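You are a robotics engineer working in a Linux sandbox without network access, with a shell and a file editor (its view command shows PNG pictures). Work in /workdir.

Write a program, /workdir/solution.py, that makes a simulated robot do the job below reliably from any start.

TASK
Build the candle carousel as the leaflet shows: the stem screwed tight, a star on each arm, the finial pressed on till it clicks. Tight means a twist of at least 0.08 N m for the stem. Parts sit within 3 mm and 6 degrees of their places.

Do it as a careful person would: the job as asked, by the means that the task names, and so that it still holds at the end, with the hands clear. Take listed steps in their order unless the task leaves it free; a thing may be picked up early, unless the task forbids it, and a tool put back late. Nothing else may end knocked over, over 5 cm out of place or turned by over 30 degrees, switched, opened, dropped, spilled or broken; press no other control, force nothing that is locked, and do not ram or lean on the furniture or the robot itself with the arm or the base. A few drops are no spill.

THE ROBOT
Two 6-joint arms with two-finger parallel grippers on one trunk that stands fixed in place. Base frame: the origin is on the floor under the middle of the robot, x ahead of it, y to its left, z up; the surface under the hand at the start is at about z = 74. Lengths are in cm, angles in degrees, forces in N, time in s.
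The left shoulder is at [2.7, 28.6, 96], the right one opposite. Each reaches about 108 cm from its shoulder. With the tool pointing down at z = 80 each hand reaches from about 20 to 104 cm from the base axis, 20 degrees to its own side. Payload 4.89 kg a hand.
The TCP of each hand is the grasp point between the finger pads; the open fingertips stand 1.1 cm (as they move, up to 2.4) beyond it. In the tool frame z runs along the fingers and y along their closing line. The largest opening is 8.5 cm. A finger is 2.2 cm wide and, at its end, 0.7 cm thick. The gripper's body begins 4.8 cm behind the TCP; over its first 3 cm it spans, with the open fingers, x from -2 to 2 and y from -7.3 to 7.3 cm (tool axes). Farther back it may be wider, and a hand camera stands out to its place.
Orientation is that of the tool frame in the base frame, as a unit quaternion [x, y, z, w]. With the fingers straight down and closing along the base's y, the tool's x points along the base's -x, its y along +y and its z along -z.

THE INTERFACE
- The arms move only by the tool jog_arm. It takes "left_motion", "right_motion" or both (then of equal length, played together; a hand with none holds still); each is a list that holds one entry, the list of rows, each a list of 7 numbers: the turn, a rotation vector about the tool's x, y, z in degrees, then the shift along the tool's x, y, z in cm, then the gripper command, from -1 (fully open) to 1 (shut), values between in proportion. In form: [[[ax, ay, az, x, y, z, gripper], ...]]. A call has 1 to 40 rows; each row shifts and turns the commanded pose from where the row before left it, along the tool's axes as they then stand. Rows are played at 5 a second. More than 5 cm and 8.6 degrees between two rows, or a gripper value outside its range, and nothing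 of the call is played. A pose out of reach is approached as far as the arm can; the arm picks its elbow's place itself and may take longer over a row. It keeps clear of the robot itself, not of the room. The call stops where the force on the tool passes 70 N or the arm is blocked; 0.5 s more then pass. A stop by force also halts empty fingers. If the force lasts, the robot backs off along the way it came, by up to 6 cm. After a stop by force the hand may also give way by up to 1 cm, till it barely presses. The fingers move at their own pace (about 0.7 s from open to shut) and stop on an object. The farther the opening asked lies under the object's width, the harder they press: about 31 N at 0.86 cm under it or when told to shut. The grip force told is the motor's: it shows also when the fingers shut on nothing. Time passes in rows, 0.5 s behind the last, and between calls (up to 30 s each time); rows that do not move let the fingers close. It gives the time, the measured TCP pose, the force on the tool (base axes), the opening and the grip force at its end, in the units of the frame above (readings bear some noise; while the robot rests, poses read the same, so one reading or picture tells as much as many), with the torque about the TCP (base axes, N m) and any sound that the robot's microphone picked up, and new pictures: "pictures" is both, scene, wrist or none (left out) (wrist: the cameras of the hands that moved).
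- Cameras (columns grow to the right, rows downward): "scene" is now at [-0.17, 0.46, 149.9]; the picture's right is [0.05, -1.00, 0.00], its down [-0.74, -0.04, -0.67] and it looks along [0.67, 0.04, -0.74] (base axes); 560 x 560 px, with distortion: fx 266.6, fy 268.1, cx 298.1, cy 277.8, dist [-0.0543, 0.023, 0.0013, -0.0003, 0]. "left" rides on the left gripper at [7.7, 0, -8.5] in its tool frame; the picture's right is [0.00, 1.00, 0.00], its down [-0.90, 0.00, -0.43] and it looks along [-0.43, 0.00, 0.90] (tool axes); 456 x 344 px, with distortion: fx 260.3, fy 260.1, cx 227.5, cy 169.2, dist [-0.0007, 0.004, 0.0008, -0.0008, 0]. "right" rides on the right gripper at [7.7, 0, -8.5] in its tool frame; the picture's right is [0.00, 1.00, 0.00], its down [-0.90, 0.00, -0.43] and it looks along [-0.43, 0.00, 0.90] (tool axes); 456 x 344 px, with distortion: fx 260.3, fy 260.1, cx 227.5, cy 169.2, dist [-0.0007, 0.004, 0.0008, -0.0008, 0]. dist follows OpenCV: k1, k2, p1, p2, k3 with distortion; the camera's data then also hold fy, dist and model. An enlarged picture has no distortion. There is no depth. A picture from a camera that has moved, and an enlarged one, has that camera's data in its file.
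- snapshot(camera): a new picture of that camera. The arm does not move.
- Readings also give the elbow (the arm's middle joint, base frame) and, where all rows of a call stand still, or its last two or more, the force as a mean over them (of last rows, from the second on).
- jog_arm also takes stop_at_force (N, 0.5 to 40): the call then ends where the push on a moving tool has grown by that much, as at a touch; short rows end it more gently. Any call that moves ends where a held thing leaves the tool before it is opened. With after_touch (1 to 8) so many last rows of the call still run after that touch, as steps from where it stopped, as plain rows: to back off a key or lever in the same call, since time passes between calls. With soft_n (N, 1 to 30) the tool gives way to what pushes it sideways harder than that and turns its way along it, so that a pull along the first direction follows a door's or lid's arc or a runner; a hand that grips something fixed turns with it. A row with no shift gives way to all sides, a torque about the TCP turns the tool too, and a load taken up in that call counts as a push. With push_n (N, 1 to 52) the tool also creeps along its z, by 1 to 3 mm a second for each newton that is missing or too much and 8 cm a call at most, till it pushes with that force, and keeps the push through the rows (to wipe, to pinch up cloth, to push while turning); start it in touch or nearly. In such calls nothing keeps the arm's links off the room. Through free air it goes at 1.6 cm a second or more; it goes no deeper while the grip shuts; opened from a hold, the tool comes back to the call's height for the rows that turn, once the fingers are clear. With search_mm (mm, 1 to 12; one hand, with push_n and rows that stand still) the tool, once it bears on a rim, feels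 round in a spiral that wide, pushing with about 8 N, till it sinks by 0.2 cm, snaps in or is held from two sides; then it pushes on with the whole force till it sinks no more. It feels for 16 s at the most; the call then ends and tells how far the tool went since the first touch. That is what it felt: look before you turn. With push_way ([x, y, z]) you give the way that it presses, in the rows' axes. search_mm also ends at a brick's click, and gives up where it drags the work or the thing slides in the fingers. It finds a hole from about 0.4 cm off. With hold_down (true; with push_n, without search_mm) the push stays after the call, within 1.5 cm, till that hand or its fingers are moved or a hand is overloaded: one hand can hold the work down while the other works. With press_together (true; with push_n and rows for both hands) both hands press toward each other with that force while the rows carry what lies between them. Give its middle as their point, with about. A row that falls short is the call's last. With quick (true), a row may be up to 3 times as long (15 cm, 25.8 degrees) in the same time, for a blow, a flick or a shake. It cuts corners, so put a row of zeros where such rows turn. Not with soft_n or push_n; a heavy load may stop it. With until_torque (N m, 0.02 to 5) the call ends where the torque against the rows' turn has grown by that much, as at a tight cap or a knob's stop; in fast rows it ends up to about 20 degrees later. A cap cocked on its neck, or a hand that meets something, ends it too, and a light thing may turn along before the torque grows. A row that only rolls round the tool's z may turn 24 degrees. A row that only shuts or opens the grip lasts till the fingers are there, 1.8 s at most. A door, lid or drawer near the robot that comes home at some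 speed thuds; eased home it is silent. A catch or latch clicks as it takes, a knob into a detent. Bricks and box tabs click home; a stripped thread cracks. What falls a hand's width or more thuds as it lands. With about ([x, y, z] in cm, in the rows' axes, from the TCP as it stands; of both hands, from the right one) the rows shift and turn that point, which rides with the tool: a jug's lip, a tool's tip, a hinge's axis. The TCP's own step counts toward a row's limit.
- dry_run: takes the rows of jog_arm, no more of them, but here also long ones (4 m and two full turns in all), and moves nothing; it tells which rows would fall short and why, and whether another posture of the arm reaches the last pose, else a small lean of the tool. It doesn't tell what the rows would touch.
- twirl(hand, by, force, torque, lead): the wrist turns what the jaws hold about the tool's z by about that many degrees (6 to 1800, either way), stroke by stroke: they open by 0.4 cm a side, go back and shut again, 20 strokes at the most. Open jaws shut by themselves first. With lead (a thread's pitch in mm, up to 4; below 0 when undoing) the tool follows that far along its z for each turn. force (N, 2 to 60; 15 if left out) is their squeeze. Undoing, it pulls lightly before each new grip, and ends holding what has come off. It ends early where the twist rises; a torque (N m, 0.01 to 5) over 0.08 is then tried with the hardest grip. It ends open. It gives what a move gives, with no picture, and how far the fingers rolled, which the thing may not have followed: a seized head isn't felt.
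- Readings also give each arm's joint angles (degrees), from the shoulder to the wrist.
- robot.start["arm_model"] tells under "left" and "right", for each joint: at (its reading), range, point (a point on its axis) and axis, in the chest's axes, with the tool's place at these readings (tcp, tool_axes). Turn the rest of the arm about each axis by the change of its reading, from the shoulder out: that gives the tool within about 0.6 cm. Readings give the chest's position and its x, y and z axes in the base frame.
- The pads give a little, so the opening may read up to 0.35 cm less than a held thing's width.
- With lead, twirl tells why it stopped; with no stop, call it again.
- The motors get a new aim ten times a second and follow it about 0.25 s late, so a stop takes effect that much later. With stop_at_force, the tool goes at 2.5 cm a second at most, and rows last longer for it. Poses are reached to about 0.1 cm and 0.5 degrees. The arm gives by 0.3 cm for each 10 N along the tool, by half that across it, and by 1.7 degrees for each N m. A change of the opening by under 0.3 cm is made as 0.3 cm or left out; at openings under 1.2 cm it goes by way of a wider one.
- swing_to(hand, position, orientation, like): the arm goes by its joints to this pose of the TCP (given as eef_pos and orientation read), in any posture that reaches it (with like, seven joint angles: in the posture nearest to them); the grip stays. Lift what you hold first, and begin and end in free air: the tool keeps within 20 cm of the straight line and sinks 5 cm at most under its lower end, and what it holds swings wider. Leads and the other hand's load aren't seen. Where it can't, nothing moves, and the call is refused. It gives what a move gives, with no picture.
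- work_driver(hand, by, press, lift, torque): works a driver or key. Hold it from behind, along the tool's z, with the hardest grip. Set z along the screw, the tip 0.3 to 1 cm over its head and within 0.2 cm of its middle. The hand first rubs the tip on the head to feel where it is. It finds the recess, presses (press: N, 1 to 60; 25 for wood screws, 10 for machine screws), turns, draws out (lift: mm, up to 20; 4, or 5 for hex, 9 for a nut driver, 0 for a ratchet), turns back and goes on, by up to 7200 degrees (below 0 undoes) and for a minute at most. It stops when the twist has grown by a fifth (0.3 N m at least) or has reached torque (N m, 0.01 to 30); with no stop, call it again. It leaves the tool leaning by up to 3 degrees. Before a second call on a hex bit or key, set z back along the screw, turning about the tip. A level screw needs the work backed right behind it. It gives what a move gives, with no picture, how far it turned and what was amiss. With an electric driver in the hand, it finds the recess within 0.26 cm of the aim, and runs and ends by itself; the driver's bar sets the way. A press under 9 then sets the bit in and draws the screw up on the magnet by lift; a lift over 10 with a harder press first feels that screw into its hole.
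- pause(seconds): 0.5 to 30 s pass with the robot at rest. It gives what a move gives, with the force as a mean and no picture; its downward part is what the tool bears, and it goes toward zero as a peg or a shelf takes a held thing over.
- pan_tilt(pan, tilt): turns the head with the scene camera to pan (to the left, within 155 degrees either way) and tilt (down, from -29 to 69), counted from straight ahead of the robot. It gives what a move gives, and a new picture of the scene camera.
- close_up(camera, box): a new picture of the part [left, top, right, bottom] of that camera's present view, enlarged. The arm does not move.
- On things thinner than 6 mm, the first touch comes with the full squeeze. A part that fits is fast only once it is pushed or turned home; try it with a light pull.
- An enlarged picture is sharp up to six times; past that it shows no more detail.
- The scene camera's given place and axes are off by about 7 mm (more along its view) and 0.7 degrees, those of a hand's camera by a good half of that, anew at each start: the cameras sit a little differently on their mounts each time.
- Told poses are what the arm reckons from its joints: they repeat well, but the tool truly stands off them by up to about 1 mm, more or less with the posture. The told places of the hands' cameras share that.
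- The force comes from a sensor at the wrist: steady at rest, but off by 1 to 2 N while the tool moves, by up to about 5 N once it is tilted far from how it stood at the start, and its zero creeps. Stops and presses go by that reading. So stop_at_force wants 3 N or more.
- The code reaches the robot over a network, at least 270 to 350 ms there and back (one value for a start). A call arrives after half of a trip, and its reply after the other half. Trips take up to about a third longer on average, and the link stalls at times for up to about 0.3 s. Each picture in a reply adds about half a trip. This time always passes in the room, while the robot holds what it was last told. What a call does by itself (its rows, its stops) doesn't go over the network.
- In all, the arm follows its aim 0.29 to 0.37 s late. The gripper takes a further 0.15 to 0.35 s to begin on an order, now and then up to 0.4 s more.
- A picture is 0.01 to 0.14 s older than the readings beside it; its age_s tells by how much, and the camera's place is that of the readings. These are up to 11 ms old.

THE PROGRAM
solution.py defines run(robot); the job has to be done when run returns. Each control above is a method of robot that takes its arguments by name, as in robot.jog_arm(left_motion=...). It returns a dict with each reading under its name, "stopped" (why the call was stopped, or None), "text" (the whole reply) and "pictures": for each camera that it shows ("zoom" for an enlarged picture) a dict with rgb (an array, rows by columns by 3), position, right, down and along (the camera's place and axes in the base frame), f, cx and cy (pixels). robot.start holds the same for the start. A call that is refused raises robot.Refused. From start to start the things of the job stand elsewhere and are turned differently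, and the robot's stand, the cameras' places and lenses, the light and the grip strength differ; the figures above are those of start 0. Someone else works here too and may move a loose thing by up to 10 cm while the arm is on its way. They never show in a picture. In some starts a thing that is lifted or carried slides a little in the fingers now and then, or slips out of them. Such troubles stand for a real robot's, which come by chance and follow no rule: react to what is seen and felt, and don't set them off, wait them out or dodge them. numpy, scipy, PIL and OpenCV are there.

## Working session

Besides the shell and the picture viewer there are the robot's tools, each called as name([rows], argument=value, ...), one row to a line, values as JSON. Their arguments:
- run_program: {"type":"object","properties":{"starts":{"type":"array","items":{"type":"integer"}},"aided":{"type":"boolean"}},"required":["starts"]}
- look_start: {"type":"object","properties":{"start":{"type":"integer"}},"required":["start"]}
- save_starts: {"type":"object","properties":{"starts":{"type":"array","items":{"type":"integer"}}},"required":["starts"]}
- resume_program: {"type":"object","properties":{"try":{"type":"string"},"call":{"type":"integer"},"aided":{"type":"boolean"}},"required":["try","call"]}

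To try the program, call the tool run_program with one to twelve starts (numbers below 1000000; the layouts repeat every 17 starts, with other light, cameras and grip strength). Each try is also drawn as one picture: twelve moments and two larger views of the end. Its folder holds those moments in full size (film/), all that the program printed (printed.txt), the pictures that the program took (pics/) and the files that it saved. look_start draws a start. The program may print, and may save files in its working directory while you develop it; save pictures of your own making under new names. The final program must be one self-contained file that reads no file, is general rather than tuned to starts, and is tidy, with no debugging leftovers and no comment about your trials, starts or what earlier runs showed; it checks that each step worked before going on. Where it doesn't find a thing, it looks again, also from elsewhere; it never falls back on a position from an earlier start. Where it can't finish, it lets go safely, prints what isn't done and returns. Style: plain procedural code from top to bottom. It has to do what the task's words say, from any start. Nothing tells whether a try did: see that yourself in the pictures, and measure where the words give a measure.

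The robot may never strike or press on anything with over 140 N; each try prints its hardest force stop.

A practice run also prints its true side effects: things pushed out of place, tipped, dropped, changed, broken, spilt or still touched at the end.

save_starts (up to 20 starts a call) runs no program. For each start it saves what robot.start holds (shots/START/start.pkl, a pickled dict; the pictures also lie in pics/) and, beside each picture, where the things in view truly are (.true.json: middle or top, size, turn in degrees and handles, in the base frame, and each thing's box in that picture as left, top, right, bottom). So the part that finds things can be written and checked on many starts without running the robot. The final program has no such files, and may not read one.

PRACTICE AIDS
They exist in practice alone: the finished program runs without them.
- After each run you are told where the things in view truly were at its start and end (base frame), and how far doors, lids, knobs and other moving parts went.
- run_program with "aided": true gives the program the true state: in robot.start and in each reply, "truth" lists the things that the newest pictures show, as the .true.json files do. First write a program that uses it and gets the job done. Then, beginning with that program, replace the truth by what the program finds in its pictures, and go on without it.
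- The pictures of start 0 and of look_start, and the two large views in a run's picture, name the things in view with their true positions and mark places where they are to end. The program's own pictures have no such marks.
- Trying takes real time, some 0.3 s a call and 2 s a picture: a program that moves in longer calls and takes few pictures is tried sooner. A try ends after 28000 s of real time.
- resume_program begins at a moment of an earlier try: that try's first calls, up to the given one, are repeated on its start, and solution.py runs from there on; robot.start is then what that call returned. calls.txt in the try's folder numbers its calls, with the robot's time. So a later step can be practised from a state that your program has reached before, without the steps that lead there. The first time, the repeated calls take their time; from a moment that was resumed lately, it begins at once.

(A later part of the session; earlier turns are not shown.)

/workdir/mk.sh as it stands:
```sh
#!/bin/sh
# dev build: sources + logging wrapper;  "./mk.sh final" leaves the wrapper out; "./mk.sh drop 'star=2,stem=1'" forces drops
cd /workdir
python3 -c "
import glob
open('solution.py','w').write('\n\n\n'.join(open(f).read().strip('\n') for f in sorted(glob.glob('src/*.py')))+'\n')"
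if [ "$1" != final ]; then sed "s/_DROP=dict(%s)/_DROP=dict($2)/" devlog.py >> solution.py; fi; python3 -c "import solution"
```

```bash
cd /workdir; cat devlog.py
```

```text
# ======== development wrapper
import pickle as _pk, time as _tm, traceback as _tb, sys as _sys
_REC=dict(calls=[],fits=[]); _LOG=[]
def _say(*a):
    _LOG.append(f"[{len(_REC['calls'])}|{STATE['reading'].get('time')}] "+' '.join(str(x) for x in a))
def _f(v,n=2): return '('+' '.join(f'{x:.{n}f}' for x in np.ravel(v))+')'
def _p(T): return 'None' if T is None else f"{_f(T[:3,3])} yaw {yaw_of(T):.1f} tilt {tilt_of(T):.1f}"
_call=call
def call(control,**a):
    r=_call(control,**a)
    _REC['calls'].append((control,a,r))
    ex=[l[:200] for l in r['text'].split('\n') if not l.startswith(('left_','right_','chest','head','time','left joints','right joints','taken','stopped in row'))]
    if control in('twirl','pause') or (control=='jog_arm' and (r['stopped'] or ex)):
        h=a.get('hand') or ('left' if 'left_motion' in a else 'right')
        _say('   ',control,h[0],_f(r[h+'_eef_pos']),'F',_f(r[h+'_wrist_force'],1),'gap',r[h+'_finger_gap'],(r['stopped'] or '')[:90],ex or '')
    return r
_match=match
def match(shape,view,guesses,reach,slack,about=None,tries=3):
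    t=_tm.time(); pose,score=_match(shape,view,guesses,reach,slack,about,tries)
    kind=next((k for k,p in PARTS.items() if p['shape'] is shape),'pads')
    _REC['fits'].append(dict(call=len(_REC['calls']),kind=kind,camera=view['camera'],boxes=view['boxes'],screens=view['screens'],guess=guesses[0],pose=pose,score=score,by=_sys._getframe(1).f_code.co_name))
    d=inv(guesses[0])@pose
    _say('  ',_sys._getframe(1).f_code.co_name,kind,f'{score:.2f}',_p(pose),'d',_f(pose[:3,3]-guesses[0][:3,3]),_f(turn_vector(d[:3,:3]),1),f'{_tm.time()-t:.1f}s')
    return pose,score
def _wrap(name,show):
    f0=globals()[name]
    def f(*a,**k):
        r=f0(*a,**k); _say(name,show(r,*a,**k)); return r
    globals()[name]=f
_wrap('survey',lambda r,v:' '.join(f"{k[:3]}{_f(p[:2,3],1)}" for k,p in STATE['loose'] if k not in('post','board')))
_wrap('changed_places',lambda r,v:' '.join(_f(p[:2],1) for p in r))
_wrap('search_place',lambda r,h,k,p:_p(r)+' '+h)
_wrap('calibrate',lambda r,h:f"{h} {r} {_f((inv(NOMINAL_MOUNT)@STATE['mount'][h])[:3,3])}")
_wrap('choose_grasp',lambda r,h,k,p,*a,**kw:f"{k} none" if r is None else f"{k} att {_f(attitude(h,p@r),0)} lean {np.degrees(np.arcsin(-r[2,0])):.0f}")
_wrap('any_grip',lambda r,h,k,p:'none' if r[0] is None else f"{k} att {_f(attitude(h,p@r[0]),0)} w {r[1]:.1f} at {_f(r[0][:3,3])}")
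_wrap('crown_turn',lambda r,h:f'{r:.1f}')
_wrap('refit',lambda r,k,s:k)
_wrap('lay_out',lambda r,*a:_p(r))
_wrap('push_free',lambda r,*a:_p(r))
_wrap('best_stroke',lambda r,h,p:'none' if r is None else f"{_p(r[0])} -> {_f(r[-1][:3,3])}")
_wrap('choose_hand',lambda r,*a:r[0])
_wrap('home_in',lambda r,h,g,pt,w:f"miss {_f(carry(g,pt)-carry(tool(h),pt),3)}")
_wrap('is_seated',lambda r,k,p,g:f"{k} {r} d {_f(p[:3,3]-g[:3,3])} tilt {tilt_of(p):.1f} dyaw {wrap(yaw_of(p)-yaw_of(g)):.1f}")
_wrap('set_fingers',lambda r,h,g:f"{g:.1f} -> {opening(h)} F{_f(STATE['reading'][h+'_wrist_force'],1)}")
_DROP=dict(%s); _RNG=None; _ARM=[False]
_hold=take_hold
def take_hold(hand,kind,pose,grasp,width=None):
    _hold(hand,kind,pose,grasp,width)
    ok=_sys._getframe(1).f_code.co_name=='pick_up' and not is_lying(pose) and abs(pose[2,3]-TABLE-PARTS[kind]['rest'])<0.4 and _DROP.get(kind,0)>0 and _RNG.random()<(_DROP.get('p',0.5) if kind in('star','tea light') else 1)
    _ARM[0]=ok and ('move' if _RNG.random()<_DROP.get('lift',0) else 'travel')
_play=play
def play(hand,poses,**o):
    if _sys._getframe(1).f_code.co_name=='make_way': _say('MAKE WAY',hand)
    return _play(hand,poses,**o)
_follow=follow
def follow(hand,poses,**o):
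    if _ARM[0] and STATE['held'][hand] and _sys._getframe(1).f_code.co_name==_ARM[0]:
        how=_ARM[0]; _ARM[0]=False; kind=STATE['held'][hand][0]; _DROP[kind]-=1
        k=int(_RNG.integers(1,max(2,len(poses)-3)))
        if how=='move': k=int(_RNG.integers(1,len(poses)+1)); poses=poses+poses[-1:]*3
        else: k=int(_RNG.integers(_DROP.get("from",1),max(1+_DROP.get("from",1),int(len(poses)*0.65))))
        if how=='move' and _DROP.get('late'): k=len(poses)-3
        if how!='move' and 'to' in _DROP: k=int(_RNG.integers(1,_DROP['to']+1))
        if _RNG.random()<_DROP.get('near',0): k=max(1,len(poses)-int(_RNG.integers(1,9)))
        w=STATE['gripped'][hand]; k0=k
        if k>20: _follow(hand,poses[:k-10]); poses=poses[k-10:]; k=10
        P=poses[:k+3]
        steps=[inv(a)@b for a,b in zip([tool(hand)]+P,P+P[-1:]*4)]
        rows=[[*map(float,turn_vector(s[:3,:3])),*map(float,s[:3,3]),1.0 if i<k-1 or i>k+3 else 1-2*(w+0.5)/OPEN] for i,s in enumerate(steps)]
        call('jog_arm',**{hand+'_motion':[rows]}); set_fingers(hand,0); _say('FORCED DROP',kind,how,k0,_p(tool(hand)))
        check_grip(hand); return False
    return _follow(hand,poses,**o)
_print=print
_retries=with_retries
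def with_retries(step,*a):
    try: return _retries(step,*a)
    except Setback:
        if not _DROP or _DROP.get('quit') or not a or a[0] not in('tea light','star','fan') or any(STATE['held'].values()): raise
        STATE['left at']=None; print('GAVE UP',a[0])
def print(*a): _say('PRINT',*a); (not _DROP or 'slipped' not in a[0]) and _print(f"t={STATE['reading'].get('time')}",*a)
_run=run
def run(robot):
    global _RNG
    if _DROP.get('quit'): _N[0]=0
    t=_tm.time(); _REC['start']=robot.start; _RNG=np.random.default_rng(int(abs(robot.start['left_eef_pos'][0]*robot.start['right_eef_pos'][1])*100)+int(_tm.time())//600)
    try: _run(robot)
    except Exception: _say(_tb.format_exc()); _print(_tb.format_exc()[-500:])
    _print(f'real {_tm.time()-t:.0f}s')
    if not hasattr(type(robot),'offline'):
        open('log.txt','w').write('\n'.join(_LOG)+'\n'); _pk.dump(_REC,open('rec.pkl','wb'))
if _DROP.get('quit'):
    _ret=retrieve; _N=[0]
    def retrieve(k,g):
        r=_ret(k,g); _N[0]+=r is None
        if _N[0]>=2: raise KeyError('not found twice')
        return r
if _DROP.get('stop'):
    def _halt(): raise Setback('halt')
    globals()[_DROP['stop']]=_halt
if _DROP.get('nostrap'):
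    def strap_grips(pose): return ()
if _DROP.get('bench'):
    def place_base():
        begin_step(); STATE['built']=[('tea light',c) for c in CUPS]+[('stem',frame(1.6*UP)),('crown',upright(11.6*UP,60))]
        STATE['base']=upright((71.5,-1.9,74),_DROP['yaw']); STATE['tight']=True
        crown_turn('right')
        STATE['built']+=[('star',inv(STATE['base'])@pin_seat(n)) for n in _DROP['hung']]
        begin_step()
        STATE['loose']=[t for t in STATE['loose'] if t[0]!='star']
        STATE['left at']=upright((*_DROP['bench'],80))
        STATE['taken']=[t for t in []]
        free=[n for n in range(3) if n not in _DROP['hung']][0]
        with_retries(install,'star',lambda:pin_seat(free))
        raise Setback('halt')
```

```bash
cd /workdir; ./mk.sh drop "lift=0.0,star=3,p=1,to=3,nostrap=1,stop='place_fan'"; grep -n "_DROP=dict" solution.py
```

```text
1881:_DROP=dict(lift=0.0,star=3,p=1,to=3,nostrap=1,stop='place_fan'); _RNG=None; _ARM=[False]
```

run_program(starts=[69,70,71,72,73,74], aided=true)

```text
start 69: the program ran to its end; ended at 2144 s after 867 calls; force stops 0; side effects: none; picture: runs/037_start69/film.png
truly, at the start (base frame, cm): carousel base middle [87.9, -5.4, 75.3], turned -94.0 degrees; red tea light middle [72.3, -13.8, 74.7], turned 173.0 degrees; red tea light middle [85.0, -19.2, 74.7], turned -149.0 degrees; red tea light middle [83.7, -28.8, 74.7], turned 174.0 degrees; three-armed crown middle [89.6, 23.4, 76.1], turned -111.0 degrees; star charm middle [94.5, -18.7, 78.9], turned 180.0 degrees; star charm middle [94.4, -25.7, 78.9], turned 180.0 degrees; star charm middle [94.4, -32.7, 78.9], turned 180.0 degrees; fan wheel middle [95.3, 34.1, 76.4], turned -111.0 degrees; stem middle [87.5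, 13.5, 82.7], turned 159.0 degrees; finial middle [94.0, -41.5, 75.3], turned -171.0 degrees; star stand middle [94.6, -25.7, 77.6], turned -90.0 degrees; peg board middle [91.4, 23.8, 75.4], turned -111.0 degrees
truly, at the end (base frame, cm): carousel base middle [71.3, -2.0, 75.3], turned -94.0 degrees; red tea light middle [69.3, 2.0, 75.6], turned 139.0 degrees; red tea light middle [68.8, -5.6, 75.6], turned -124.0 degrees; red tea light middle [75.7, -2.3, 75.6], turned -160.0 degrees; three-armed crown middle [69.7, -1.9, 86.6], turned -94.0 degrees; star charm middle [88.6, -16.6, 74.7], turned 167.0 degrees; star charm middle [90.5, -20.8, 74.6], turned -165.0 degrees; star charm middle [74.9, 3.4, 84.3], turned 56.0 degrees; fan wheel middle [95.3, 34.1, 76.4], turned -111.0 degrees; stem middle [71.3, -2.0, 83.2], turned 155.0 degrees; finial middle [94.0, -41.5, 75.3], turned -171.0 degrees; peg board middle [91.4, 23.8, 75.4], turned -111.0 degrees; star stand middle [94.6, -25.7, 77.6], turned -90.0 degrees
t=29.9 Setback: the base was not where the fingers came down.
t=529.0 Setback: no grip on the star is in reach.
t=818.7 Setback: no grip on the star is in reach.
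t=994.3 Setback: no grip on the star is in reach.
t=1117.9 Setback: no grip on the star is in reach.
t=1248.8 Setback: no grip on the star is in reach.
t=1382.4 Setback: no grip on the star is in reach.
t=1382.4 GAVE UP star
t=1520.7 Setback: no grip on the star is in reach.
t=1647.9 Setback: no grip on the star is in reach.
t=1761.2 Setback: no grip on the star is in reach.
t=1884.1 Setback: no grip on the star is in reach.
t=2007.2 Setback: no grip on the star is in reach.
t=2125.5 Setback: no grip on the star is in reach.
t=2125.5 GAVE UP star
t=2135.8 Not done: the fan, the finial
real 3940s

start 70: the program ran to its end; ended at 1732 s after 601 calls; force stops 0; side effects: none; picture: runs/037_start70/film.png
truly, at the start (base frame, cm): carousel base middle [87.7, -7.7, 75.3], turned -76.0 degrees; red tea light middle [73.9, -14.0, 74.7], turned -162.0 degrees; red tea light middle [76.3, -24.8, 74.7], turned 169.0 degrees; red tea light middle [83.9, -35.4, 74.7], turned 169.0 degrees; three-armed crown middle [92.4, 24.7, 76.1], turned -102.0 degrees; star charm middle [94.1, -24.4, 78.9], turned -169.0 degrees; star charm middle [95.4, -31.3, 78.9], turned -169.0 degrees; star charm middle [96.7, -38.2, 78.9], turned -169.0 degrees; fan wheel middle [96.3, 36.2, 76.4], turned -102.0 degrees; stem middle [91.9, 14.6, 82.7], turned 168.0 degrees; finial middle [76.0, -42.6, 75.3], turned 159.0 degrees; star stand middle [95.6, -31.3, 77.6], turned -79.0 degrees
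truly, at the end (base frame, cm): carousel base middle [71.2, -1.2, 75.3], turned -76.0 degrees; red tea light middle [75.4, -0.2, 75.6], turned -140.0 degrees; red tea light middle [68.1, 1.8, 75.6], turned 168.0 degrees; red tea light middle [69.9, -5.5, 75.6], turned -162.0 degrees; three-armed crown middle [69.6, -1.6, 86.5], turned -77.0 degrees; star charm middle [73.1, 5.1, 84.7], turned 75.0 degrees; star charm middle [75.7, -6.0, 84.7], turned -46.0 degrees; star charm middle [64.8, -2.7, 84.7], turned -167.0 degrees; fan wheel middle [96.3, 36.2, 76.4], turned -102.0 degrees; stem middle [71.2, -1.2, 83.2], turned 153.0 degrees; finial middle [76.0, -42.6, 75.3], turned 159.0 degrees; peg board middle [94.1, 25.4, 75.4], turned -102.0 degrees; star stand middle [95.6, -31.2, 77.6], turned -80.0 degrees
t=58.4 Setback: the tea light was not where the fingers came down.
t=1461.3 Setback: the star was not found.
t=1722.4 Not done: the fan, the finial
real 3309s

start 71: the program ran to its end; ended at 1048 s after 392 calls; force stops 0; side effects: none; picture: runs/037_start71/film.png
truly, at the start (base frame, cm): carousel base middle [85.6, -3.9, 75.3], turned -65.0 degrees; red tea light middle [75.8, -19.1, 74.7], turned 153.0 degrees; red tea light middle [76.1, -26.0, 74.7], turned 164.0 degrees; red tea light middle [75.8, -37.3, 74.7], turned -145.0 degrees; three-armed crown middle [89.3, 24.1, 76.1], turned -64.0 degrees; star charm middle [94.9, -27.5, 78.9], turned 167.0 degrees; star charm middle [93.4, -34.3, 78.9], turned 167.0 degrees; star charm middle [91.8, -41.1, 78.9], turned 167.0 degrees; fan wheel middle [85.6, 35.6, 76.4], turned -64.0 degrees; stem middle [95.1, 15.8, 82.7], turned -154.0 degrees; finial middle [71.4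, -31.2, 75.3], turned -178.0 degrees; star stand middle [93.5, -34.3, 77.6], turned -103.0 degrees
truly, at the end (base frame, cm): carousel base middle [71.3, -2.0, 75.3], turned -65.0 degrees; red tea light middle [67.7, 0.5, 75.6], turned 148.0 degrees; red tea light middle [75.3, -0.2, 75.6], turned 159.0 degrees; red tea light middle [70.9, -6.5, 75.6], turned -105.0 degrees; three-armed crown middle [69.8, -2.7, 86.5], turned -65.0 degrees; star charm middle [76.7, -5.8, 84.7], turned -36.0 degrees; star charm middle [65.3, -4.7, 84.7], turned -156.0 degrees; star charm middle [71.9, 4.6, 84.7], turned 84.0 degrees; fan wheel middle [85.6, 35.6, 76.4], turned -64.0 degrees; stem middle [71.3, -2.0, 83.2], turned -158.0 degrees; finial middle [71.4, -31.2, 75.3], turned -178.0 degrees; peg board middle [90.3, 25.7, 75.4], turned -64.0 degrees; star stand middle [93.5, -34.3, 77.6], turned -103.0 degrees
t=1038.7 Not done: the fan, the finial
real 2065s

start 72: the program ran to its end; ended at 3822 s after 1293 calls; force stops 0; side effects: none; picture: runs/037_start72/film.png
truly, at the start (base frame, cm): carousel base middle [88.6, -3.5, 75.3], turned -77.0 degrees; red tea light middle [71.6, -14.9, 74.7], turned -145.0 degrees; red tea light middle [80.8, -27.4, 74.7], turned -163.0 degrees; red tea light middle [71.5, -32.4, 74.7], turned 154.0 degrees; three-armed crown middle [82.1, 21.2, 76.1], turned -100.0 degrees; star charm middle [95.3, -22.2, 78.9], turned 177.0 degrees; star charm middle [94.9, -29.2, 78.9], turned 177.0 degrees; star charm middle [94.5, -36.2, 78.9], turned 177.0 degrees; fan wheel middle [85.7, 32.8, 76.4], turned -100.0 degrees; stem middle [82.0, 11.1, 82.7], turned 170.0 degrees; finial middle [87.3, -45.9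, 75.3], turned 148.0 degrees; peg board middle [83.9, 22.0, 75.4], turned -100.0 degrees
truly, at the end (base frame, cm): carousel base middle [71.4, -2.0, 75.3], turned -76.0 degrees; red tea light middle [68.3, 1.2, 75.6], turned -161.0 degrees; red tea light middle [75.6, -0.9, 75.6], turned -148.0 degrees; red tea light middle [70.3, -6.2, 75.6], turned -177.0 degrees; three-armed crown middle [69.9, -2.4, 86.5], turned -75.0 degrees; star charm middle [65.2, -3.7, 84.3], turned -164.0 degrees; star charm middle [79.8, 3.3, 74.3], turned -85.0 degrees; star charm middle [89.3, -30.2, 75.2], turned 161.0 degrees; fan wheel middle [85.7, 32.8, 76.4], turned -100.0 degrees; stem middle [71.4, -2.0, 83.2], turned 155.0 degrees; finial middle [87.3, -45.9, 75.3], turned 148.0 degrees; star stand middle [93.7, -26.3, 77.6], turned -112.0 degrees; leaflet middle [119.9, -15.9, 87.3], turned -74.0 degrees; peg board middle [83.9, 22.0, 75.4], turned -100.0 degrees
t=498.3 Setback: no grip on the star is in reach.
t=1095.6 Setback: no grip on the star is in reach.
t=1139.8 GAVE UP star
t=1280.1 Setback: no grip on the star is in reach.
t=1409.4 Setback: no grip on the star is in reach.
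t=1587.5 Setback: no grip on the star is in reach.
t=1966.3 Setback: the star did not stay where it was put.
t=2067.7 Setback: no grip on the star is in reach.
t=2226.4 Setback: the star did not stay where it was put.
t=2320.0 Setback: no grip on the star is in reach.
t=2493.5 Setback: no grip on the star is in reach.
t=2677.3 Setback: no grip on the star is in reach.
t=2677.3 GAVE UP star
t=2803.7 Setback: no grip on the star is in reach.
t=2998.7 Setback: no grip on the star is in reach.
t=3210.9 Setback: no grip on the star is in reach.
t=3414.7 Setback: no grip on the star is in reach.
t=3594.8 Setback: no grip on the star is in reach.
t=3821.8 Setback: no grip on the star is in reach.
t=3821.8 GAVE UP star
, line 1773, in hang_stars
    go_over()
    ~~~~~~~^^
  File "solution.py", line 1704, in go_over
    refit("star", lambda: pin_seat(number))
    ~~~~~^^^^^^^^^^^^^^^^^^^^^^^^^^^^^^^^^^
  File "solution.py", line 1864, in f
    r=f0(*a,**k); _say(name,show(r,*a,**k)); return r
  File "solution.py", line 1690, in refit
    del STATE["built"][[name for name, _ in STATE["built"]].index(kind)]
                       ~~~~~~~~~~~~~~~~~~~~~~~~~~~~~~~~~~~~~~~~~~^^^^^^
ValueError: 'star' is not in list

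real 7413s

start 73: the program ran to its end; ended at 1071 s after 353 calls; force stops 0; side effects: none; picture: runs/037_start73/film.png
truly, at the start (base frame, cm): carousel base middle [88.8, -4.8, 75.3], turned -83.0 degrees; red tea light middle [72.6, -10.1, 74.7], turned 165.0 degrees; red tea light middle [73.0, -23.8, 74.7], turned 178.0 degrees; red tea light middle [81.2, -31.6, 74.7], turned -180.0 degrees; three-armed crown middle [75.7, 20.8, 76.1], turned -96.0 degrees; star charm middle [91.3, -23.2, 78.9], turned -178.0 degrees; star charm middle [91.5, -30.2, 78.9], turned -178.0 degrees; star charm middle [91.8, -37.2, 78.9], turned -178.0 degrees; fan wheel middle [78.5, 32.6, 76.4], turned -96.0 degrees; stem middle [76.2, 10.7, 82.7], turned 174.0 degrees; finial middle [78.6, -44.1, 75.3], turned 157.0 degrees; peg board middle [77.4, 21.6, 75.4], turned -96.0 degrees
truly, at the end (base frame, cm): carousel base middle [71.3, -0.4, 75.3], turned -84.0 degrees; red tea light middle [69.4, -4.5, 75.6], turned 173.0 degrees; red tea light middle [68.7, 3.2, 75.6], turned 169.0 degrees; red tea light middle [75.6, 0.0, 75.6], turned -159.0 degrees; three-armed crown middle [69.7, -0.3, 86.5], turned -95.0 degrees; star charm middle [91.3, -23.2, 78.9], turned -178.0 degrees; star charm middle [91.6, -30.2, 78.9], turned -178.0 degrees; star charm middle [73.0, 7.4, 75.9], turned 86.0 degrees; fan wheel middle [78.5, 32.6, 76.4], turned -96.0 degrees; stem middle [71.3, -0.4, 83.2], turned 165.0 degrees; finial middle [78.6, -44.1, 75.3], turned 157.0 degrees; peg board middle [77.4, 21.6, 75.4], turned -96.0 degrees; star stand middle [91.7, -30.2, 77.6], turned -88.0 degrees
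t=139.1 Setback: the tea light was not where the fingers came down.
t=868.8 Setback: the star does not sit in its place.
t=1015.3 Setback: the star can't be made out in the fingers.
t=1022.2 Setback: the star can't be made out in the fingers.
t=1027.6 Setback: the star can't be made out in the fingers.
t=1033.3 Setback: the star can't be made out in the fingers.
t=1033.3 Not done: the stars, the fan, the finial
real 2061s

start 74: the program ran to its end; ended at 1001 s after 345 calls; force stops 0; side effects: none; picture: runs/037_start74/film.png
truly, at the start (base frame, cm): carousel base middle [87.1, -4.4, 75.3], turned -65.0 degrees; red tea light middle [81.9, -18.1, 74.7], turned -161.0 degrees; red tea light middle [77.0, -24.5, 74.7], turned -174.0 degrees; red tea light middle [84.0, -24.6, 74.7], turned -158.0 degrees; three-armed crown middle [82.8, 19.8, 76.1], turned -96.0 degrees; star charm middle [93.8, -28.7, 78.9], turned -175.0 degrees; star charm middle [94.5, -35.6, 78.9], turned -175.0 degrees; star charm middle [95.1, -42.6, 78.9], turned -175.0 degrees; fan wheel middle [85.7, 31.5, 76.4], turned -96.0 degrees; stem middle [83.3, 9.6, 82.7], turned 174.0 degrees; finial middle [77.0, -29.3, 75.3], turned 168.0 degrees; peg board middle [84.5, 20.6, 75.4], turned -96.0 degrees; star stand middle [94.6, -35.6, 77.6], turned -85.0 degrees
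truly, at the end (base frame, cm): carousel base middle [71.1, -2.0, 75.3], turned -65.0 degrees; red tea light middle [70.8, -6.4, 75.6], turned -136.0 degrees; red tea light middle [67.5, 0.5, 75.6], turned -120.0 degrees; red tea light middle [75.1, -0.2, 75.6], turned -119.0 degrees; three-armed crown middle [69.6, -2.7, 86.5], turned -66.0 degrees; star charm middle [76.4, -5.8, 84.7], turned -36.0 degrees; star charm middle [65.1, -4.7, 84.7], turned -158.0 degrees; star charm middle [71.8, 4.5, 84.7], turned 84.0 degrees; fan wheel middle [85.7, 31.5, 76.4], turned -96.0 degrees; stem middle [71.1, -2.0, 83.2], turned 170.0 degrees; finial middle [77.0, -29.3, 75.3], turned 168.0 degrees; peg board middle [84.5, 20.6, 75.4], turned -96.0 degrees; star stand middle [94.6, -35.6, 77.6], turned -85.0 degrees
t=992.8 Not done: the fan, the finial
real 1877s
```

```bash
cd /workdir; grep -n "FORCED\|push_free\|best_stroke\|lay_out" runs/037*/log.txt | sed 's/runs.037_start//; s/log.txt//' | cut -c1-170 | head -120
```

```text
69/:137:[186|437.0] FORCED DROP star travel 2 (90.41 -31.12 85.68) yaw -166.5 tilt 166.5
69/:156:[201|484.5] lay_out (89.61 -25.54 75.01) yaw -98.3 tilt 91.3
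69/:159:[201|484.5] best_stroke (88.55 -22.55 76.58) yaw 180.0 tilt 135.0 -> (86.74 -29.31 76.58)
69/:169:[211|529.0] push_free (89.06 -31.20 74.96) yaw -54.0 tilt 92.0
69/:173:[211|529.0] lay_out (89.06 -31.20 74.96) yaw -54.0 tilt 92.0
69/:188:[223|558.6] FORCED DROP star travel 2 (90.52 -25.11 85.61) yaw -154.0 tilt 166.1
69/:207:[238|609.4] lay_out (89.05 -31.21 74.97) yaw -73.7 tilt 92.2
69/:210:[238|609.4] best_stroke (89.47 -28.25 76.60) yaw 90.0 tilt 180.0 -> (85.97 -34.32 76.60)
69/:220:[248|669.0] push_free (88.33 -35.81 74.89) yaw -22.6 tilt 92.2
69/:249:[287|780.8] FORCED DROP star travel 2 (86.40 -16.40 85.57) yaw -160.6 tilt 164.8
69/:269:[300|818.7] lay_out (92.72 -19.27 76.32) yaw 150.6 tilt 49.8
69/:273:[300|818.7] best_stroke none
69/:274:[300|818.7] push_free (92.72 -19.27 76.32) yaw 150.6 tilt 49.8
69/:280:[300|818.7] lay_out (92.72 -19.27 76.32) yaw 150.6 tilt 49.8
69/:337:[355|946.2] lay_out (92.25 -19.93 75.70) yaw -148.6 tilt 78.3
69/:340:[355|946.2] best_stroke (93.58 -21.24 77.92) yaw -120.0 tilt 165.0 -> (87.52 -17.74 77.92)
69/:350:[365|994.3] push_free (90.49 -19.41 74.55) yaw -165.9 tilt 81.8
69/:356:[365|994.3] lay_out (90.49 -19.41 74.55) yaw -165.9 tilt 81.8
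69/:415:[420|1117.9] lay_out (90.53 -19.41 74.56) yaw -165.7 tilt 81.7
69/:419:[420|1117.9] best_stroke none
69/:420:[420|1117.9] push_free (90.53 -19.41 74.56) yaw -165.7 tilt 81.7
69/:426:[420|1117.9] lay_out (90.53 -19.41 74.56) yaw -165.7 tilt 81.7
69/:485:[475|1248.8] lay_out (90.52 -19.42 74.54) yaw -165.3 tilt 81.6
69/:489:[475|1248.8] best_stroke none
69/:490:[475|1248.8] push_free (90.52 -19.42 74.54) yaw -165.3 tilt 81.6
69/:496:[475|1248.8] lay_out (90.52 -19.42 74.54) yaw -165.3 tilt 81.6
69/:555:[530|1382.4] lay_out (90.51 -19.41 74.55) yaw -165.3 tilt 81.7
69/:559:[530|1382.4] best_stroke none
69/:560:[530|1382.4] push_free (90.51 -19.41 74.55) yaw -165.3 tilt 81.7
69/:566:[530|1382.4] lay_out (90.51 -19.41 74.55) yaw -165.3 tilt 81.7
69/:626:[585|1520.7] lay_out (90.52 -19.43 74.51) yaw -165.5 tilt 81.7
69/:630:[585|1520.7] best_stroke none
69/:631:[585|1520.7] push_free (90.52 -19.43 74.51) yaw -165.5 tilt 81.7
69/:637:[585|1520.7] lay_out (90.52 -19.43 74.51) yaw -165.5 tilt 81.7
69/:696:[640|1647.9] lay_out (90.50 -19.41 74.55) yaw -165.3 tilt 81.6
69/:700:[640|1647.9] best_stroke none
69/:701:[640|1647.9] push_free (90.50 -19.41 74.55) yaw -165.3 tilt 81.6
69/:707:[640|1647.9] lay_out (90.50 -19.41 74.55) yaw -165.3 tilt 81.6
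69/:766:[695|1761.2] lay_out (90.52 -19.43 74.53) yaw -165.3 tilt 81.5
69/:770:[695|1761.2] best_stroke none
69/:771:[695|1761.2] push_free (90.52 -19.43 74.53) yaw -165.3 tilt 81.5
69/:777:[695|1761.2] lay_out (90.52 -19.43 74.53) yaw -165.3 tilt 81.5
69/:836:[750|1884.1] lay_out (90.52 -19.42 74.54) yaw -164.7 tilt 81.4
69/:840:[750|1884.1] best_stroke none
69/:841:[750|1884.1] push_free (90.52 -19.42 74.54) yaw -164.7 tilt 81.4
69/:847:[750|1884.1] lay_out (90.52 -19.42 74.54) yaw -164.7 tilt 81.4
69/:906:[805|2007.2] lay_out (90.51 -19.42 74.54) yaw -165.5 tilt 81.5
69/:910:[805|2007.2] best_stroke none
69/:911:[805|2007.2] push_free (90.51 -19.42 74.54) yaw -165.5 tilt 81.5
69/:917:[805|2007.2] lay_out (90.51 -19.42 74.54) yaw -165.5 tilt 81.5
69/:976:[860|2125.5] lay_out (90.50 -19.43 74.56) yaw -165.5 tilt 81.6
69/:980:[860|2125.5] best_stroke none
69/:981:[860|2125.5] push_free (90.50 -19.43 74.56) yaw -165.5 tilt 81.6
69/:987:[860|2125.5] lay_out (90.50 -19.43 74.56) yaw -165.5 tilt 81.6
70/:162:[206|486.9] FORCED DROP star travel 1 (92.76 -37.24 85.70) yaw -173.7 tilt 165.9
70/:215:[252|670.3] FORCED DROP star travel 1 (91.50 -30.52 85.64) yaw -174.2 tilt 166.1
70/:264:[297|850.9] FORCED DROP star travel 3 (89.72 -23.00 85.66) yaw -177.3 tilt 166.4
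70/:371:[413|1188.7] lay_out (70.51 -22.75 74.61) yaw 174.0 tilt 71.6
70/:519:[570|1646.8] lay_out (70.18 -22.28 74.93) yaw 169.5 tilt 92.9
71/:124:[163|384.9] FORCED DROP star travel 2 (87.63 -38.03 85.57) yaw 172.6 tilt 166.2
71/:143:[178|432.1] lay_out (88.65 -33.47 75.03) yaw -116.6 tilt 90.9
71/:146:[178|432.1] best_stroke (89.52 -30.62 76.65) yaw 150.0 tilt 180.0 -> (86.02 -36.68 76.65)
71/:156:[188|481.4] push_free (85.24 -39.28 75.07) yaw -78.2 tilt 90.9
71/:235:[275|710.4] FORCED DROP star travel 2 (86.42 -29.76 85.63) yaw 179.9 tilt 164.8
71/:325:[365|969.4] lay_out (69.98 -22.20 74.95) yaw 63.2 tilt 91.8
72/:144:[177|454.8] FORCED DROP star travel 3 (90.03 -33.43 85.68) yaw 169.8 tilt 166.7
72/:163:[192|498.3] lay_out (94.36 -34.67 75.75) yaw 177.4 tilt 65.2
72/:166:[192|498.3] best_stroke none
72/:167:[192|498.3] push_free (94.36 -34.67 75.75) yaw 177.4 tilt 65.2
72/:171:[192|498.3] lay_out (94.36 -34.67 75.75) yaw 177.4 tilt 65.2
72/:186:[204|529.9] FORCED DROP star travel 3 (90.44 -26.93 85.69) yaw -179.9 tilt 166.3
72/:232:[240|670.7] lay_out (70.04 -22.22 75.11) yaw 48.7 tilt 90.6
72/:313:[360|1095.6] lay_out (94.34 -34.67 75.73) yaw 177.8 tilt 65.1
72/:316:[360|1095.6] best_stroke none
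72/:317:[360|1095.6] push_free (94.34 -34.67 75.73) yaw 177.8 tilt 65.1
72/:321:[360|1095.6] lay_out (94.34 -34.67 75.73) yaw 177.8 tilt 65.1
72/:338:[374|1136.3] FORCED DROP star travel 3 (90.66 -20.27 85.53) yaw 179.3 tilt 166.4
72/:396:[431|1280.1] lay_out (94.31 -34.66 75.78) yaw 178.2 tilt 64.8
72/:399:[431|1280.1] best_stroke none
72/:400:[431|1280.1] push_free (94.31 -34.66 75.78) yaw 178.2 tilt 64.8
72/:404:[431|1280.1] lay_out (94.31 -34.66 75.78) yaw 178.2 tilt 64.8
72/:459:[486|1409.4] lay_out (94.36 -34.70 75.75) yaw 176.6 tilt 64.9
72/:462:[486|1409.4] best_stroke none
72/:463:[486|1409.4] push_free (94.36 -34.70 75.75) yaw 176.6 tilt 64.9
72/:467:[486|1409.4] lay_out (94.36 -34.70 75.75) yaw 176.6 tilt 64.9
72/:522:[541|1536.7] lay_out (94.37 -34.68 75.76) yaw 175.8 tilt 65.0
72/:525:[541|1536.7] best_stroke (90.15 -32.18 77.43) yaw 180.0 tilt 150.0 -> (90.15 -39.18 77.43)
72/:536:[551|1587.5] push_free (94.36 -34.79 75.76) yaw 155.9 tilt 69.4
72/:540:[551|1587.5] lay_out (94.36 -34.79 75.76) yaw 155.9 tilt 69.4
72/:672:[691|1942.8] lay_out (94.38 -34.79 75.71) yaw 154.9 tilt 69.9
72/:675:[691|1942.8] best_stroke (91.59 -33.27 77.80) yaw 180.0 tilt 180.0 -> (91.59 -40.27 77.80)
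72/:680:[696|1966.3] push_free None
72/:715:[719|2067.7] lay_out (90.54 -30.50 75.74) yaw 159.9 tilt 61.7
72/:718:[719|2067.7] best_stroke none
72/:719:[719|2067.7] push_free (90.54 -30.50 75.74) yaw 159.9 tilt 61.7
72/:723:[719|2067.7] lay_out (90.54 -30.50 75.74) yaw 159.9 tilt 61.7
72/:778:[774|2180.9] lay_out (85.84 -33.41 75.46) yaw -18.9 tilt 99.9
72/:781:[774|2180.9] best_stroke (85.50 -36.78 76.64) yaw 180.0 tilt 180.0 -> (83.69 -30.02 76.64)
72/:791:[784|2226.4] push_free None
72/:817:[801|2320.0] lay_out (90.60 -29.79 75.72) yaw 160.7 tilt 61.1
72/:820:[801|2320.0] best_stroke none
72/:821:[801|2320.0] push_free (90.60 -29.79 75.72) yaw 160.7 tilt 61.1
72/:825:[801|2320.0] lay_out (90.60 -29.79 75.72) yaw 160.7 tilt 61.1
72/:892:[864|2493.5] lay_out (89.64 -29.46 77.15) yaw -20.0 tilt 62.6
72/:895:[864|2493.5] best_stroke none
72/:896:[864|2493.5] push_free (89.64 -29.46 77.15) yaw -20.0 tilt 62.6
72/:900:[864|2493.5] lay_out (89.64 -29.46 77.15) yaw -20.0 tilt 62.6
72/:970:[929|2677.3] lay_out (90.64 -29.79 75.71) yaw 160.6 tilt 61.1
72/:973:[929|2677.3] best_stroke none
72/:974:[929|2677.3] push_free (90.64 -29.79 75.71) yaw 160.6 tilt 61.1
72/:978:[929|2677.3] lay_out (90.64 -29.79 75.71) yaw 160.6 tilt 61.1
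72/:1017:[956|2803.7] lay_out (90.60 -29.80 75.71) yaw 160.3 tilt 61.2
72/:1020:[956|2803.7] best_stroke none
72/:1021:[956|2803.7] push_free (90.60 -29.80 75.71) yaw 160.3 tilt 61.2
72/:1025:[956|2803.7] lay_out (90.60 -29.80 75.71) yaw 160.3 tilt 61.2
72/:1098:[1023|2998.7] lay_out (90.62 -29.80 75.74) yaw 160.5 tilt 61.1
72/:1101:[1023|2998.7] best_stroke none
72/:1102:[1023|2998.7] push_free (90.62 -29.80 75.74) yaw 160.5 tilt 61.1
72/:1106:[1023|2998.7] lay_out (90.62 -29.80 75.74) yaw 160.5 tilt 61.1
72/:1179:[1090|3210.9] lay_out (90.61 -29.82 75.70) yaw 160.4 tilt 61.1
```

```bash
cd /workdir; cat src/70_handle.py
```

```text
# ---------------------------------------------------------------- taking and placing parts

# How much wider than a part the fingers open for it.
SPARE = 1.5

# How far aside of, below and above its seat a part may seem to be when it is in it.
LEEWAY = {"tea light": (0.5, 0.3, 0.42), "star": (0.45, 0.6, 0.45), "finial": (0.45, 0.3, 0.6)}


def grip_pose(width, low, yaw, lean, beyond=None):
    """The tool's pose when it grips the z axis of a frame, with the pads' lowest corner at the height low.

    The pads are centred on that axis, or end at the distance beyond past it."""
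    sine, cosine = abs(np.sin(np.radians(lean))), np.cos(np.radians(lean))
    ahead = 1.2 * sine * cosine if beyond is None else beyond - 0.6 + 0.6 * sine - 0.5 * cosine
    tip = np.sign(lean) * ahead * heading(yaw) + (low + 0.6 - 0.6 * cosine + 0.7 * sine) * UP
    axes = tool_axes(yaw, lean)
    return frame(tip - fingertip(width) * axes[:, 2], axes)


def grasps(kind, pose, leans):
    """The grips on a part in its own frame, each with a cost. One that lies is taken from its top's side."""
    width, low = PARTS[kind]["width"], PARTS[kind]["low"]
    if not is_lying(pose):
        yaws = range(160, 201, 10) if kind == "star" else range(0, 360, 15)
        return [(rank / 4, grip_pose(width, low, yaw, lean)) for rank, lean in enumerate(leans) for yaw in yaws]
    downward, levels = azimuth(-pose[2, :3]), (6.0, 7.0, 8.0) if kind == "stem" else (low,)
    depths = (0.8, 0.7, 0.6, 0.5) if kind == "star" else (0.8, 0.65, 0.5, 0.35)
    return [(abs(lean - 55) / 20 + 3 * (0.8 - beyond) + (level - levels[0]) / 2,
             grip_pose(width, level, downward + 90 - 90 * side, side * lean, beyond))
            for level, lean, side, beyond in product(levels, range(25, 81, 5), (1, -1), depths)]


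def surroundings(kind, pose):
    """The obstacles round a part, and last the level that it rests on."""
    drums = obstacles(middle_of(kind, pose))
    if is_lying(pose):
        drums[-1, 3] = max(TABLE, extent(kind, pose)[:, 2].min() - 0.05)
    return drums


def strain(hand, grip, width, rise, drums):
    """How awkward a tool pose is; infinite if the hand has no room there, or no reach to rise from it."""
    if not (in_reach(hand, grip) and in_reach(hand, shifted(grip, rise * UP))):
        return np.inf
    opened, shut = hand_body(width + SPARE), hand_body(width)
    if clearance(grip, np.vstack([opened, shut]), drums) < 0.07 or clearance(grip, arm_body(hand, grip), drums) < 1:
        return np.inf
    room = clearance(grip, opened, drums[drums[:, 3] > carry(grip, (0, 0, fingertip(width + SPARE)))[2]])
    misses = sum(norm((grip - missed)[:3] * [4, 4, 4, 1]) < 3 for missed in STATE["missed grips"])
    return abs(attitude(hand, grip)[3]) / 90 + 2 * max(0, 1.5 - room) + 8 * max(0, 0.5 - room) + 2 * misses


def part_strain(hand, kind, grip, drums):
    return strain(hand, grip, PARTS[kind]["width"], max(headroom(kind), PARTS[kind]["entry"]) + 3.5, drums)


def turn_off(kind, pose, goal):
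    """By how much a part is turned away from how it should face."""
    return wrap(yaw_of(pose) - yaw_of(goal), PARTS[kind].get("pitch", 360)) if PARTS[kind]["period"] else 0.0


def seatings(kind, goal):
    """The poses in which a part can be put on at its goal. If need be, a star goes on facing sideways."""
    return [spun(goal, yaw) for yaw in (spread(105, 15) if kind == "star" else range(0, 360, PARTS[kind]["pitch"]))]


def easiest(hand, kind, places, grasp):
    """The least strain of a grip at any of these turns of one place, and that turn's index."""
    drums, offs = obstacles(places[0][:3, 3]), [abs(turn_off(kind, place, places[0])) for place in places]
    return min((part_strain(hand, kind, place @ grasp, drums) + (5 + off / 90 if off > 1 else 0), index)
               for index, (place, off) in enumerate(zip(places, offs)))


def choose_grasp(hand, kind, pose, places=(), leans=(15, 20, 10, 25, 5, 30, 0, 35)):
    """The grip that suits a part both where it is and at one of the places where it is to go, or None."""
    drums, best = surroundings(kind, pose), (np.inf, None)
    options = [(cost + part_strain(hand, kind, pose @ grasp, drums), grasp)
               for cost, grasp in grasps(kind, pose, leans)]
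    for cost, grasp in sorted(options, key=first):
        if cost < best[0]:
            best = min(best, (cost + (easiest(hand, kind, places, grasp)[0] if places else 0), grasp), key=first)
    return best[1]


def choose_hand(kind, pose, goal):
    """The hand that can take a part to its goal, and its grip; None for both if neither can."""
    for hand in hands_for(kind, middle_of(kind, pose)):
        grasp = choose_grasp(hand, kind, pose, seatings(kind, goal))
        if grasp is not None:
            return hand, grasp
    return None, None


def find(kind):
    """Go over a part that waits to be used and measure it; returns its pose or None."""
    for guess in sightings(PARTS[kind]["hand"], kind):
        for hand in hands_for(kind, middle_of(kind, guess)):
            grasp = choose_grasp(hand, kind, guess)
            if grasp is not None:
                travel(hand, shifted(guess @ grasp, (headroom(kind) + 3.5) * UP), PARTS[kind]["width"] + SPARE)
                pose = sight(hand, kind, guess, 1.4, spin=60 if kind == "fan" else 16)
                forget(guess)
                if pose is None and STATE["mishaps"] and kind != "star":
                    pose = search_place(hand, kind, middle_of(kind, guess))
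                if pose is not None:
                    return pose
                break
    return None


def locate(kind, goal):
    """The pose of the next part of a kind. One that has just got away goes first."""
    pose = None if STATE["left at"] is None else retrieve(kind, goal)
    if pose is None:
        pose = find(kind)
    if pose is None and STATE["left at"] is None:
        pose = retrieve(kind, goal)
    if pose is None:
        raise Setback(f"the {kind} was not found")
    return pose


def take_hold(hand, kind, pose, grasp, width=None):
    """Bring the fingers round a part, see that it is still there, and close them on it."""
    width, STATE["left at"] = width or PARTS[kind]["width"], pose
    if grasp is None:
        raise Setback(f"no grip on the {kind} is in reach")
    travel(hand, shifted(pose @ grasp, headroom(kind) * UP), width + SPARE, also=[(kind, pose)])
    seen = sight(hand, kind, pose, 0.6, spin=4) if move(hand, pose @ grasp, 0.5, stop_at_force=5) else None
    if seen is not None:
        if is_lying(pose):
            seen[2, 3] = max(seen[2, 3], pose[2, 3] - 0.05)
        home_in(hand, seen @ grasp, (0, 0, fingertip(width)), 0.08)
        held = inv(tool(hand)) @ seen
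        set_fingers(hand, 0)
        if max(width - 0.45, 0.1) < opening(hand) < width + 0.3:
            STATE["held"][hand], STATE["gripped"][hand] = (kind, held), opening(hand)
            return
        set_fingers(hand, width + SPARE)
    STATE["missed grips"].append(pose @ grasp)
    lift(hand, headroom(kind) + 2)
    raise Setback(f"the {kind} was not where the fingers came down")


def span_grips(kind, pose, floor):
    """The grips from above across the spans of a lying part: their cost, the tool's pose and the width."""
    for point, yaw, width, drawback in SPANS[kind]:
        span = upright(carry(pose, point), azimuth(pose[:3, 2]) + yaw)
        depths = [depth for depth in (span[2, 3] - floor - 0.2, 0.55, 0.4) if depth > 0.3]
        for depth, flip, lean, aside in product(depths, (0, 180), spread(45, 15), spread(0.5, 0.5)):
            yield (drawback + abs(lean) / 45 + abs(aside) + 4 * max(0.7 - depth, 0),
                   span @ frame((aside, 0, 0)) @ grip_pose(width, -depth, flip, lean), width)


def strap_grips(pose):
    """Likewise the grips with the corners of the pads on the strap of a star that lies face up."""
    leans = (15, -15, 25, -25, 35, -35, 45, -45)
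    for along, roll, depth, flip, lean in product((-0.85, -1.1), spread(15, 15), (0.4, 0.3), (0, 180), leans):
        strap = pose @ frame((0.92, 0, along), turn([0, 0, roll]) @ turn([0, 90, 0]))
        yield (6 + abs(roll) / 30 + abs(abs(lean) - 35) / 30 - 5 * depth,
               strap @ grip_pose(0.28, -depth, flip, lean), 0.28)


def any_grip(hand, kind, pose):
    """The easiest grip from above on a lying part, and the width that it spans."""
    drums = surroundings(kind, pose)
    grips = [*span_grips(kind, pose, drums[-1, 3]), *(strap_grips(pose) if kind == "star" and pose[2, 0] > 0.5 else ())]
    options = [(cost + strain(hand, grip, width, 5, drums), inv(pose) @ grip, width) for cost, grip, width in grips]
    return min([(np.inf, None, None)] + options, key=first)[1:]


def lay_out(kind, pose, goal):
    """If it can be done, lay a part down in a free place, turned so that it can be taken; returns its pose."""
    middle, drums, free = middle_of(kind, pose), obstacles(), CHART[::5, ::5][table_room()[::5, ::5] > 5]
    balls, drop = np.pad(PARTS[kind]["shape"]["points"], ((0, 0), (0, 1))), TABLE - extent(kind, pose)[:, 2].min()
    for hand in hands_for(kind, middle):
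        grasp, width = any_grip(hand, kind, pose)
        places = [] if grasp is None else sorted(free, key=lambda place: flat_distance(place, (70, 22 * SIDE[hand])))
        for place, yaw in product(places[:60], spread(180, 45)):
            there = moved(pose, frame(middle), [*(place - middle[:2]), drop, 0, 0, yaw])
            if (clearance(there, balls, drums[:-1]) > 3 and in_reach(hand, there @ grasp)
                    and choose_grasp(hand, kind, there, seatings(kind, goal)) is not None):
                STATE["taken"].append((kind, pose))
                take_hold(hand, kind, pose, grasp, width)
                travel(hand, shifted(there @ grasp, 1.6 * UP))
                let_go(hand, set_down=True)
                return search_place(hand, kind, middle_of(kind, there))
    return pose


def best_stroke(hand, pose):
    """The tool poses with which shut fingertips push a lying star to where it has most room, or None."""
    drums, fingers, best = surroundings("star", pose), hand_body(0), (0.6, None)
    ends, itself = carry(pose, [(0, 0, 0.7), (0.92, 0, -2.72)]), np.insert(extent("star", pose), 2, 0, axis=1)
    balls, walls = np.pad(PARTS["star"]["shape"]["points"], ((0, 0), (0, 1))), drums[drums[:, 3] > ends[0, 2]]
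    for (rank, end), angle in product(enumerate(ends), range(0, 360, 15)):
        steps = np.outer(range(8), heading(angle))
        room = np.mean([min(clearance(shifted(pose, step), balls, walls), 3) for step in steps])
        levels = [level for level in (drums[-1, 3] + 0.2, TABLE + 1.4) if level < end[2] - 0.15]
        for level, back, aside, yaw, lean in product(levels, (2.2, 2.7, 3.2), spread(0.7, 0.7), spread(90, 30),
                                                     range(0, 46, 15)):
            cost = rank / 2 + back / 5 + abs(aside) / 2 + lean / 100 - room
            if cost < best[0]:
                start = frame(carry(upright(end, angle), (-back, aside, -end[2]))) @ grip_pose(0, level, yaw, lean)
                stroke = [shifted(start, step) for step in steps]
                if (clearance(start, fingers, itself) > 0.1 and in_reach(hand, shifted(start, 4 * UP))
                        and all(clearance(place, fingers, drums) > 0.1 and in_reach(hand, place) for place in stroke)):
                    best = (cost, stroke)
    return best[1]


def push_free(kind, pose, goal):
    """If it can be done, push a star away from what keeps the fingers from it; returns its pose."""
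    hand = hands_for(kind, middle_of(kind, pose))[0]
    stroke = best_stroke(hand, pose) if kind == "star" else None
    if stroke is None:
        return pose
    STATE["left at"] = pose
    travel(hand, shifted(stroke[0], 3 * UP), 0, also=[(kind, pose)])
    if move(hand, stroke[0], 0.4, stop_at_force=4):
        move(hand, stroke[-1], 0.3, stop_at_force=4)
    STATE["left at"] = shifted(pose, (tool(hand) - stroke[0])[:3, 3] * [1, 1, 0])
    lift(hand, 4)
    return search_place(hand, kind, np.array([*middle_of(kind, STATE["left at"])[:2], TABLE + 0.8]))


def pick_up(kind, pose, goal):
    """Take a part with a hand and a grip that suit its goal, and draw it off what it rests on."""
    hand, grasp = choose_hand(kind, pose, goal)
    for remedy in (lay_out, push_free, lay_out):
        if hand is None and kind in SPANS and is_lying(pose):
            pose = remedy(kind, pose, goal)
            if pose is None:
                raise Setback(f"the {kind} did not stay where it was put")
            hand, grasp = choose_hand(kind, pose, goal)
    if hand is None:
        # Others of its kind go first then, which makes room.
        STATE["left at"] = None
        STATE["loose"].append((kind, pose))
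        raise Setback(f"no grip on the {kind} is in reach")
    STATE["taken"].append((kind, pose))
    take_hold(hand, kind, pose, grasp)
    height = extent(kind, pose)[:, 2].min() - TABLE
    lift(hand, 1.7 if height < 0.6 else 2.6 if height < 6 else PARTS[kind]["entry"] + 1, 0.6)
    if kind == "star" and not is_lying(pose):
        move(hand, shifted(tool(hand), 3 * pose[:3, 0]), 1.5)


def put_back(hand):
    """Set the held part down where it was taken."""
    grip = STATE["taken"][-1][1] @ inv(STATE["held"][hand][1])
    travel(hand, shifted(grip, 3 * UP))
    let_go(hand, set_down=True)
    STATE["missed grips"].append(grip)


def is_seated(kind, pose, goal):
    """Whether a part is at its goal, leaving its turn about the upright aside."""
    aside, below, above = LEEWAY.get(kind, (0.3, 0.3, 0.3))
    return (flat_distance(pose[:3, 3], goal[:3, 3]) < aside and -below < pose[2, 3] - goal[2, 3] < above
            and tilt_of(pose) < (7 if kind == "star" else 5.5))


def turn_back(hand, place, off):
    """Undo a turn of the held part about the upright through a place, as far as the wrist can, and let go."""
    poses = []
    for angle in np.linspace(0, off, 3 + int(abs(off) / 3))[1:] if abs(off) > 1.5 else ():
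        turned = moved(tool(hand), frame(place), [0, 0, 0, 0, 0, -angle])
        if abs(attitude(hand, turned)[3]) > 170:
            break
        poses.append(turned)
    follow(hand, poses)
    let_go(hand)


def leave_facing(hand, goal):
    """Turn the held part on its pin till it faces as its goal does, and let go."""
    kind, held = STATE["held"][hand]
    pose = tool(hand) @ held
    turn_back(hand, pose[:3, 3], turn_off(kind, pose, goal))


def measure_seat(hand, over):
    """From about over a seat, measure what the held part is to go onto; tells whether that is still there."""
    kind, poses = STATE["held"][hand][0], [over]
    if kind == "star":
        poses = [shifted(over @ frame((0, side, 0)), 1.5 * UP) for side in (-4.5, 4.5, -3, 3)]
    poses = [pose for pose in poses if in_reach(hand, pose) and not is_steep(pose)]
    if poses:
        travel(hand, min(poses[:2], key=lambda pose: norm(pose[:3, 3] - tool(hand)[:3, 3])))
    else:
        travel(hand, viewpoint(hand, carry(STATE["base"], (11.6 if kind == "star" else 3) * UP), 20))
    return measure_crown(hand) if kind == "star" else measure_base(hand)


def slide_on(hand, goal):
    """Lower the held part, a little harder if it binds on the way; tells whether that ended at a touch."""
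    kind, held = STATE["held"][hand]
    entry, beyond = PARTS[kind]["entry"], 0.7 if kind == "star" else 0.4
    touched = lower(hand, [(0.8, 0.13), (entry - 0.7, 0.35), (min(entry - 0.4, 0.3) + beyond, 0.1)])
    for force in (6, 9):
        height = (tool(hand) @ held)[2, 3] - goal[2, 3]
        if 0.25 < height < entry - 0.7:
            touched = lower(hand, [(height - 0.3, 0.25), (0.3 + beyond, 0.1)], force)
    return touched


def put_on(hand, seat):
    """Put the held part on its seat and let go. If it catches, try a little to each side."""
    kind = STATE["held"][hand][0]
    entry = PARTS[kind]["entry"]
    for nudge in ((0, 0), (-0.1, 0), (0.1, 0), (0, 0.1), (0, -0.1), (0, 0), (-0.24, 0), (0.24, 0)):
        grasp = inv(STATE["held"][hand][1])
        cost, index = easiest(hand, kind, seatings(kind, seat()), grasp)
        if cost == np.inf:
            put_back(hand)
            raise Setback(f"the seat of the {kind} is out of reach with this grip")
        if not measure_seat(hand, shifted(seatings(kind, seat())[index], (entry + 3.5) * UP) @ grasp):
            find_base(hand)
            continue
        goal = seatings(kind, seat())[index]
        if is_steep(goal @ grasp):
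            travel(hand, shifted(goal, (entry + 5) * UP) @ grasp)
        measure_load(hand)
        held = STATE["held"][hand][1]
        start = shifted(goal @ inv(held), [0, 0, entry + 0.4])
        start = shifted(start, turn([0, 0, azimuth(start[:3, 1]) + 90]) @ [*nudge, 0])
        if kind == "star" or is_steep(start):
            move(hand, shifted(start, 3.5 * UP), 1.5)
        if move(hand, start, 0.5, stop_at_force=5):
            home_in(hand, start, held[:3, 3], 0.03)
            touched = slide_on(hand, goal)
            pose = measure_load(hand)
            if touched and is_seated(kind, pose, goal) and pose[2, 3] < goal[2, 3] + 0.42:
                leave_facing(hand, goal)
                return
        lift(hand, entry + 2, 1.0)
    raise Setback(f"the {kind} would not go on")


def true_up(hand, kind, seat):
    """See that a part sits on its seat and turn it there if it faces wrong; returns its pose."""
    facing = STATE["left at"] if kind == "star" else seat()
    for attempt in range(6):
        face(hand, middle_of(kind, seat()))
        if kind == "star":
            measure_crown(hand)
        goal = seat()
        pose = sight(hand, kind, upright(goal[:3, 3], yaw_of(facing)), 0.6, spin=24 if kind == "star" else 60, tilt=4)
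        if pose is None or not is_seated(kind, pose, goal):
            raise Setback(f"the {kind} does not sit in its place")
        off = turn_off(kind, pose, goal)
        if abs(off) < 3 or attempt > 2 and abs(off) < 5:
            return pose
        places = [spun(pose, -share * off) for share in (1, 0.7, 0.4, 0.1)]
        take_hold(hand, kind, pose, choose_grasp(hand, kind, pose, places))
        measure_load(hand)
        leave_facing(hand, goal)
        facing = STATE["left at"]
    raise Setback(f"the {kind} would not stay turned as it should")
```

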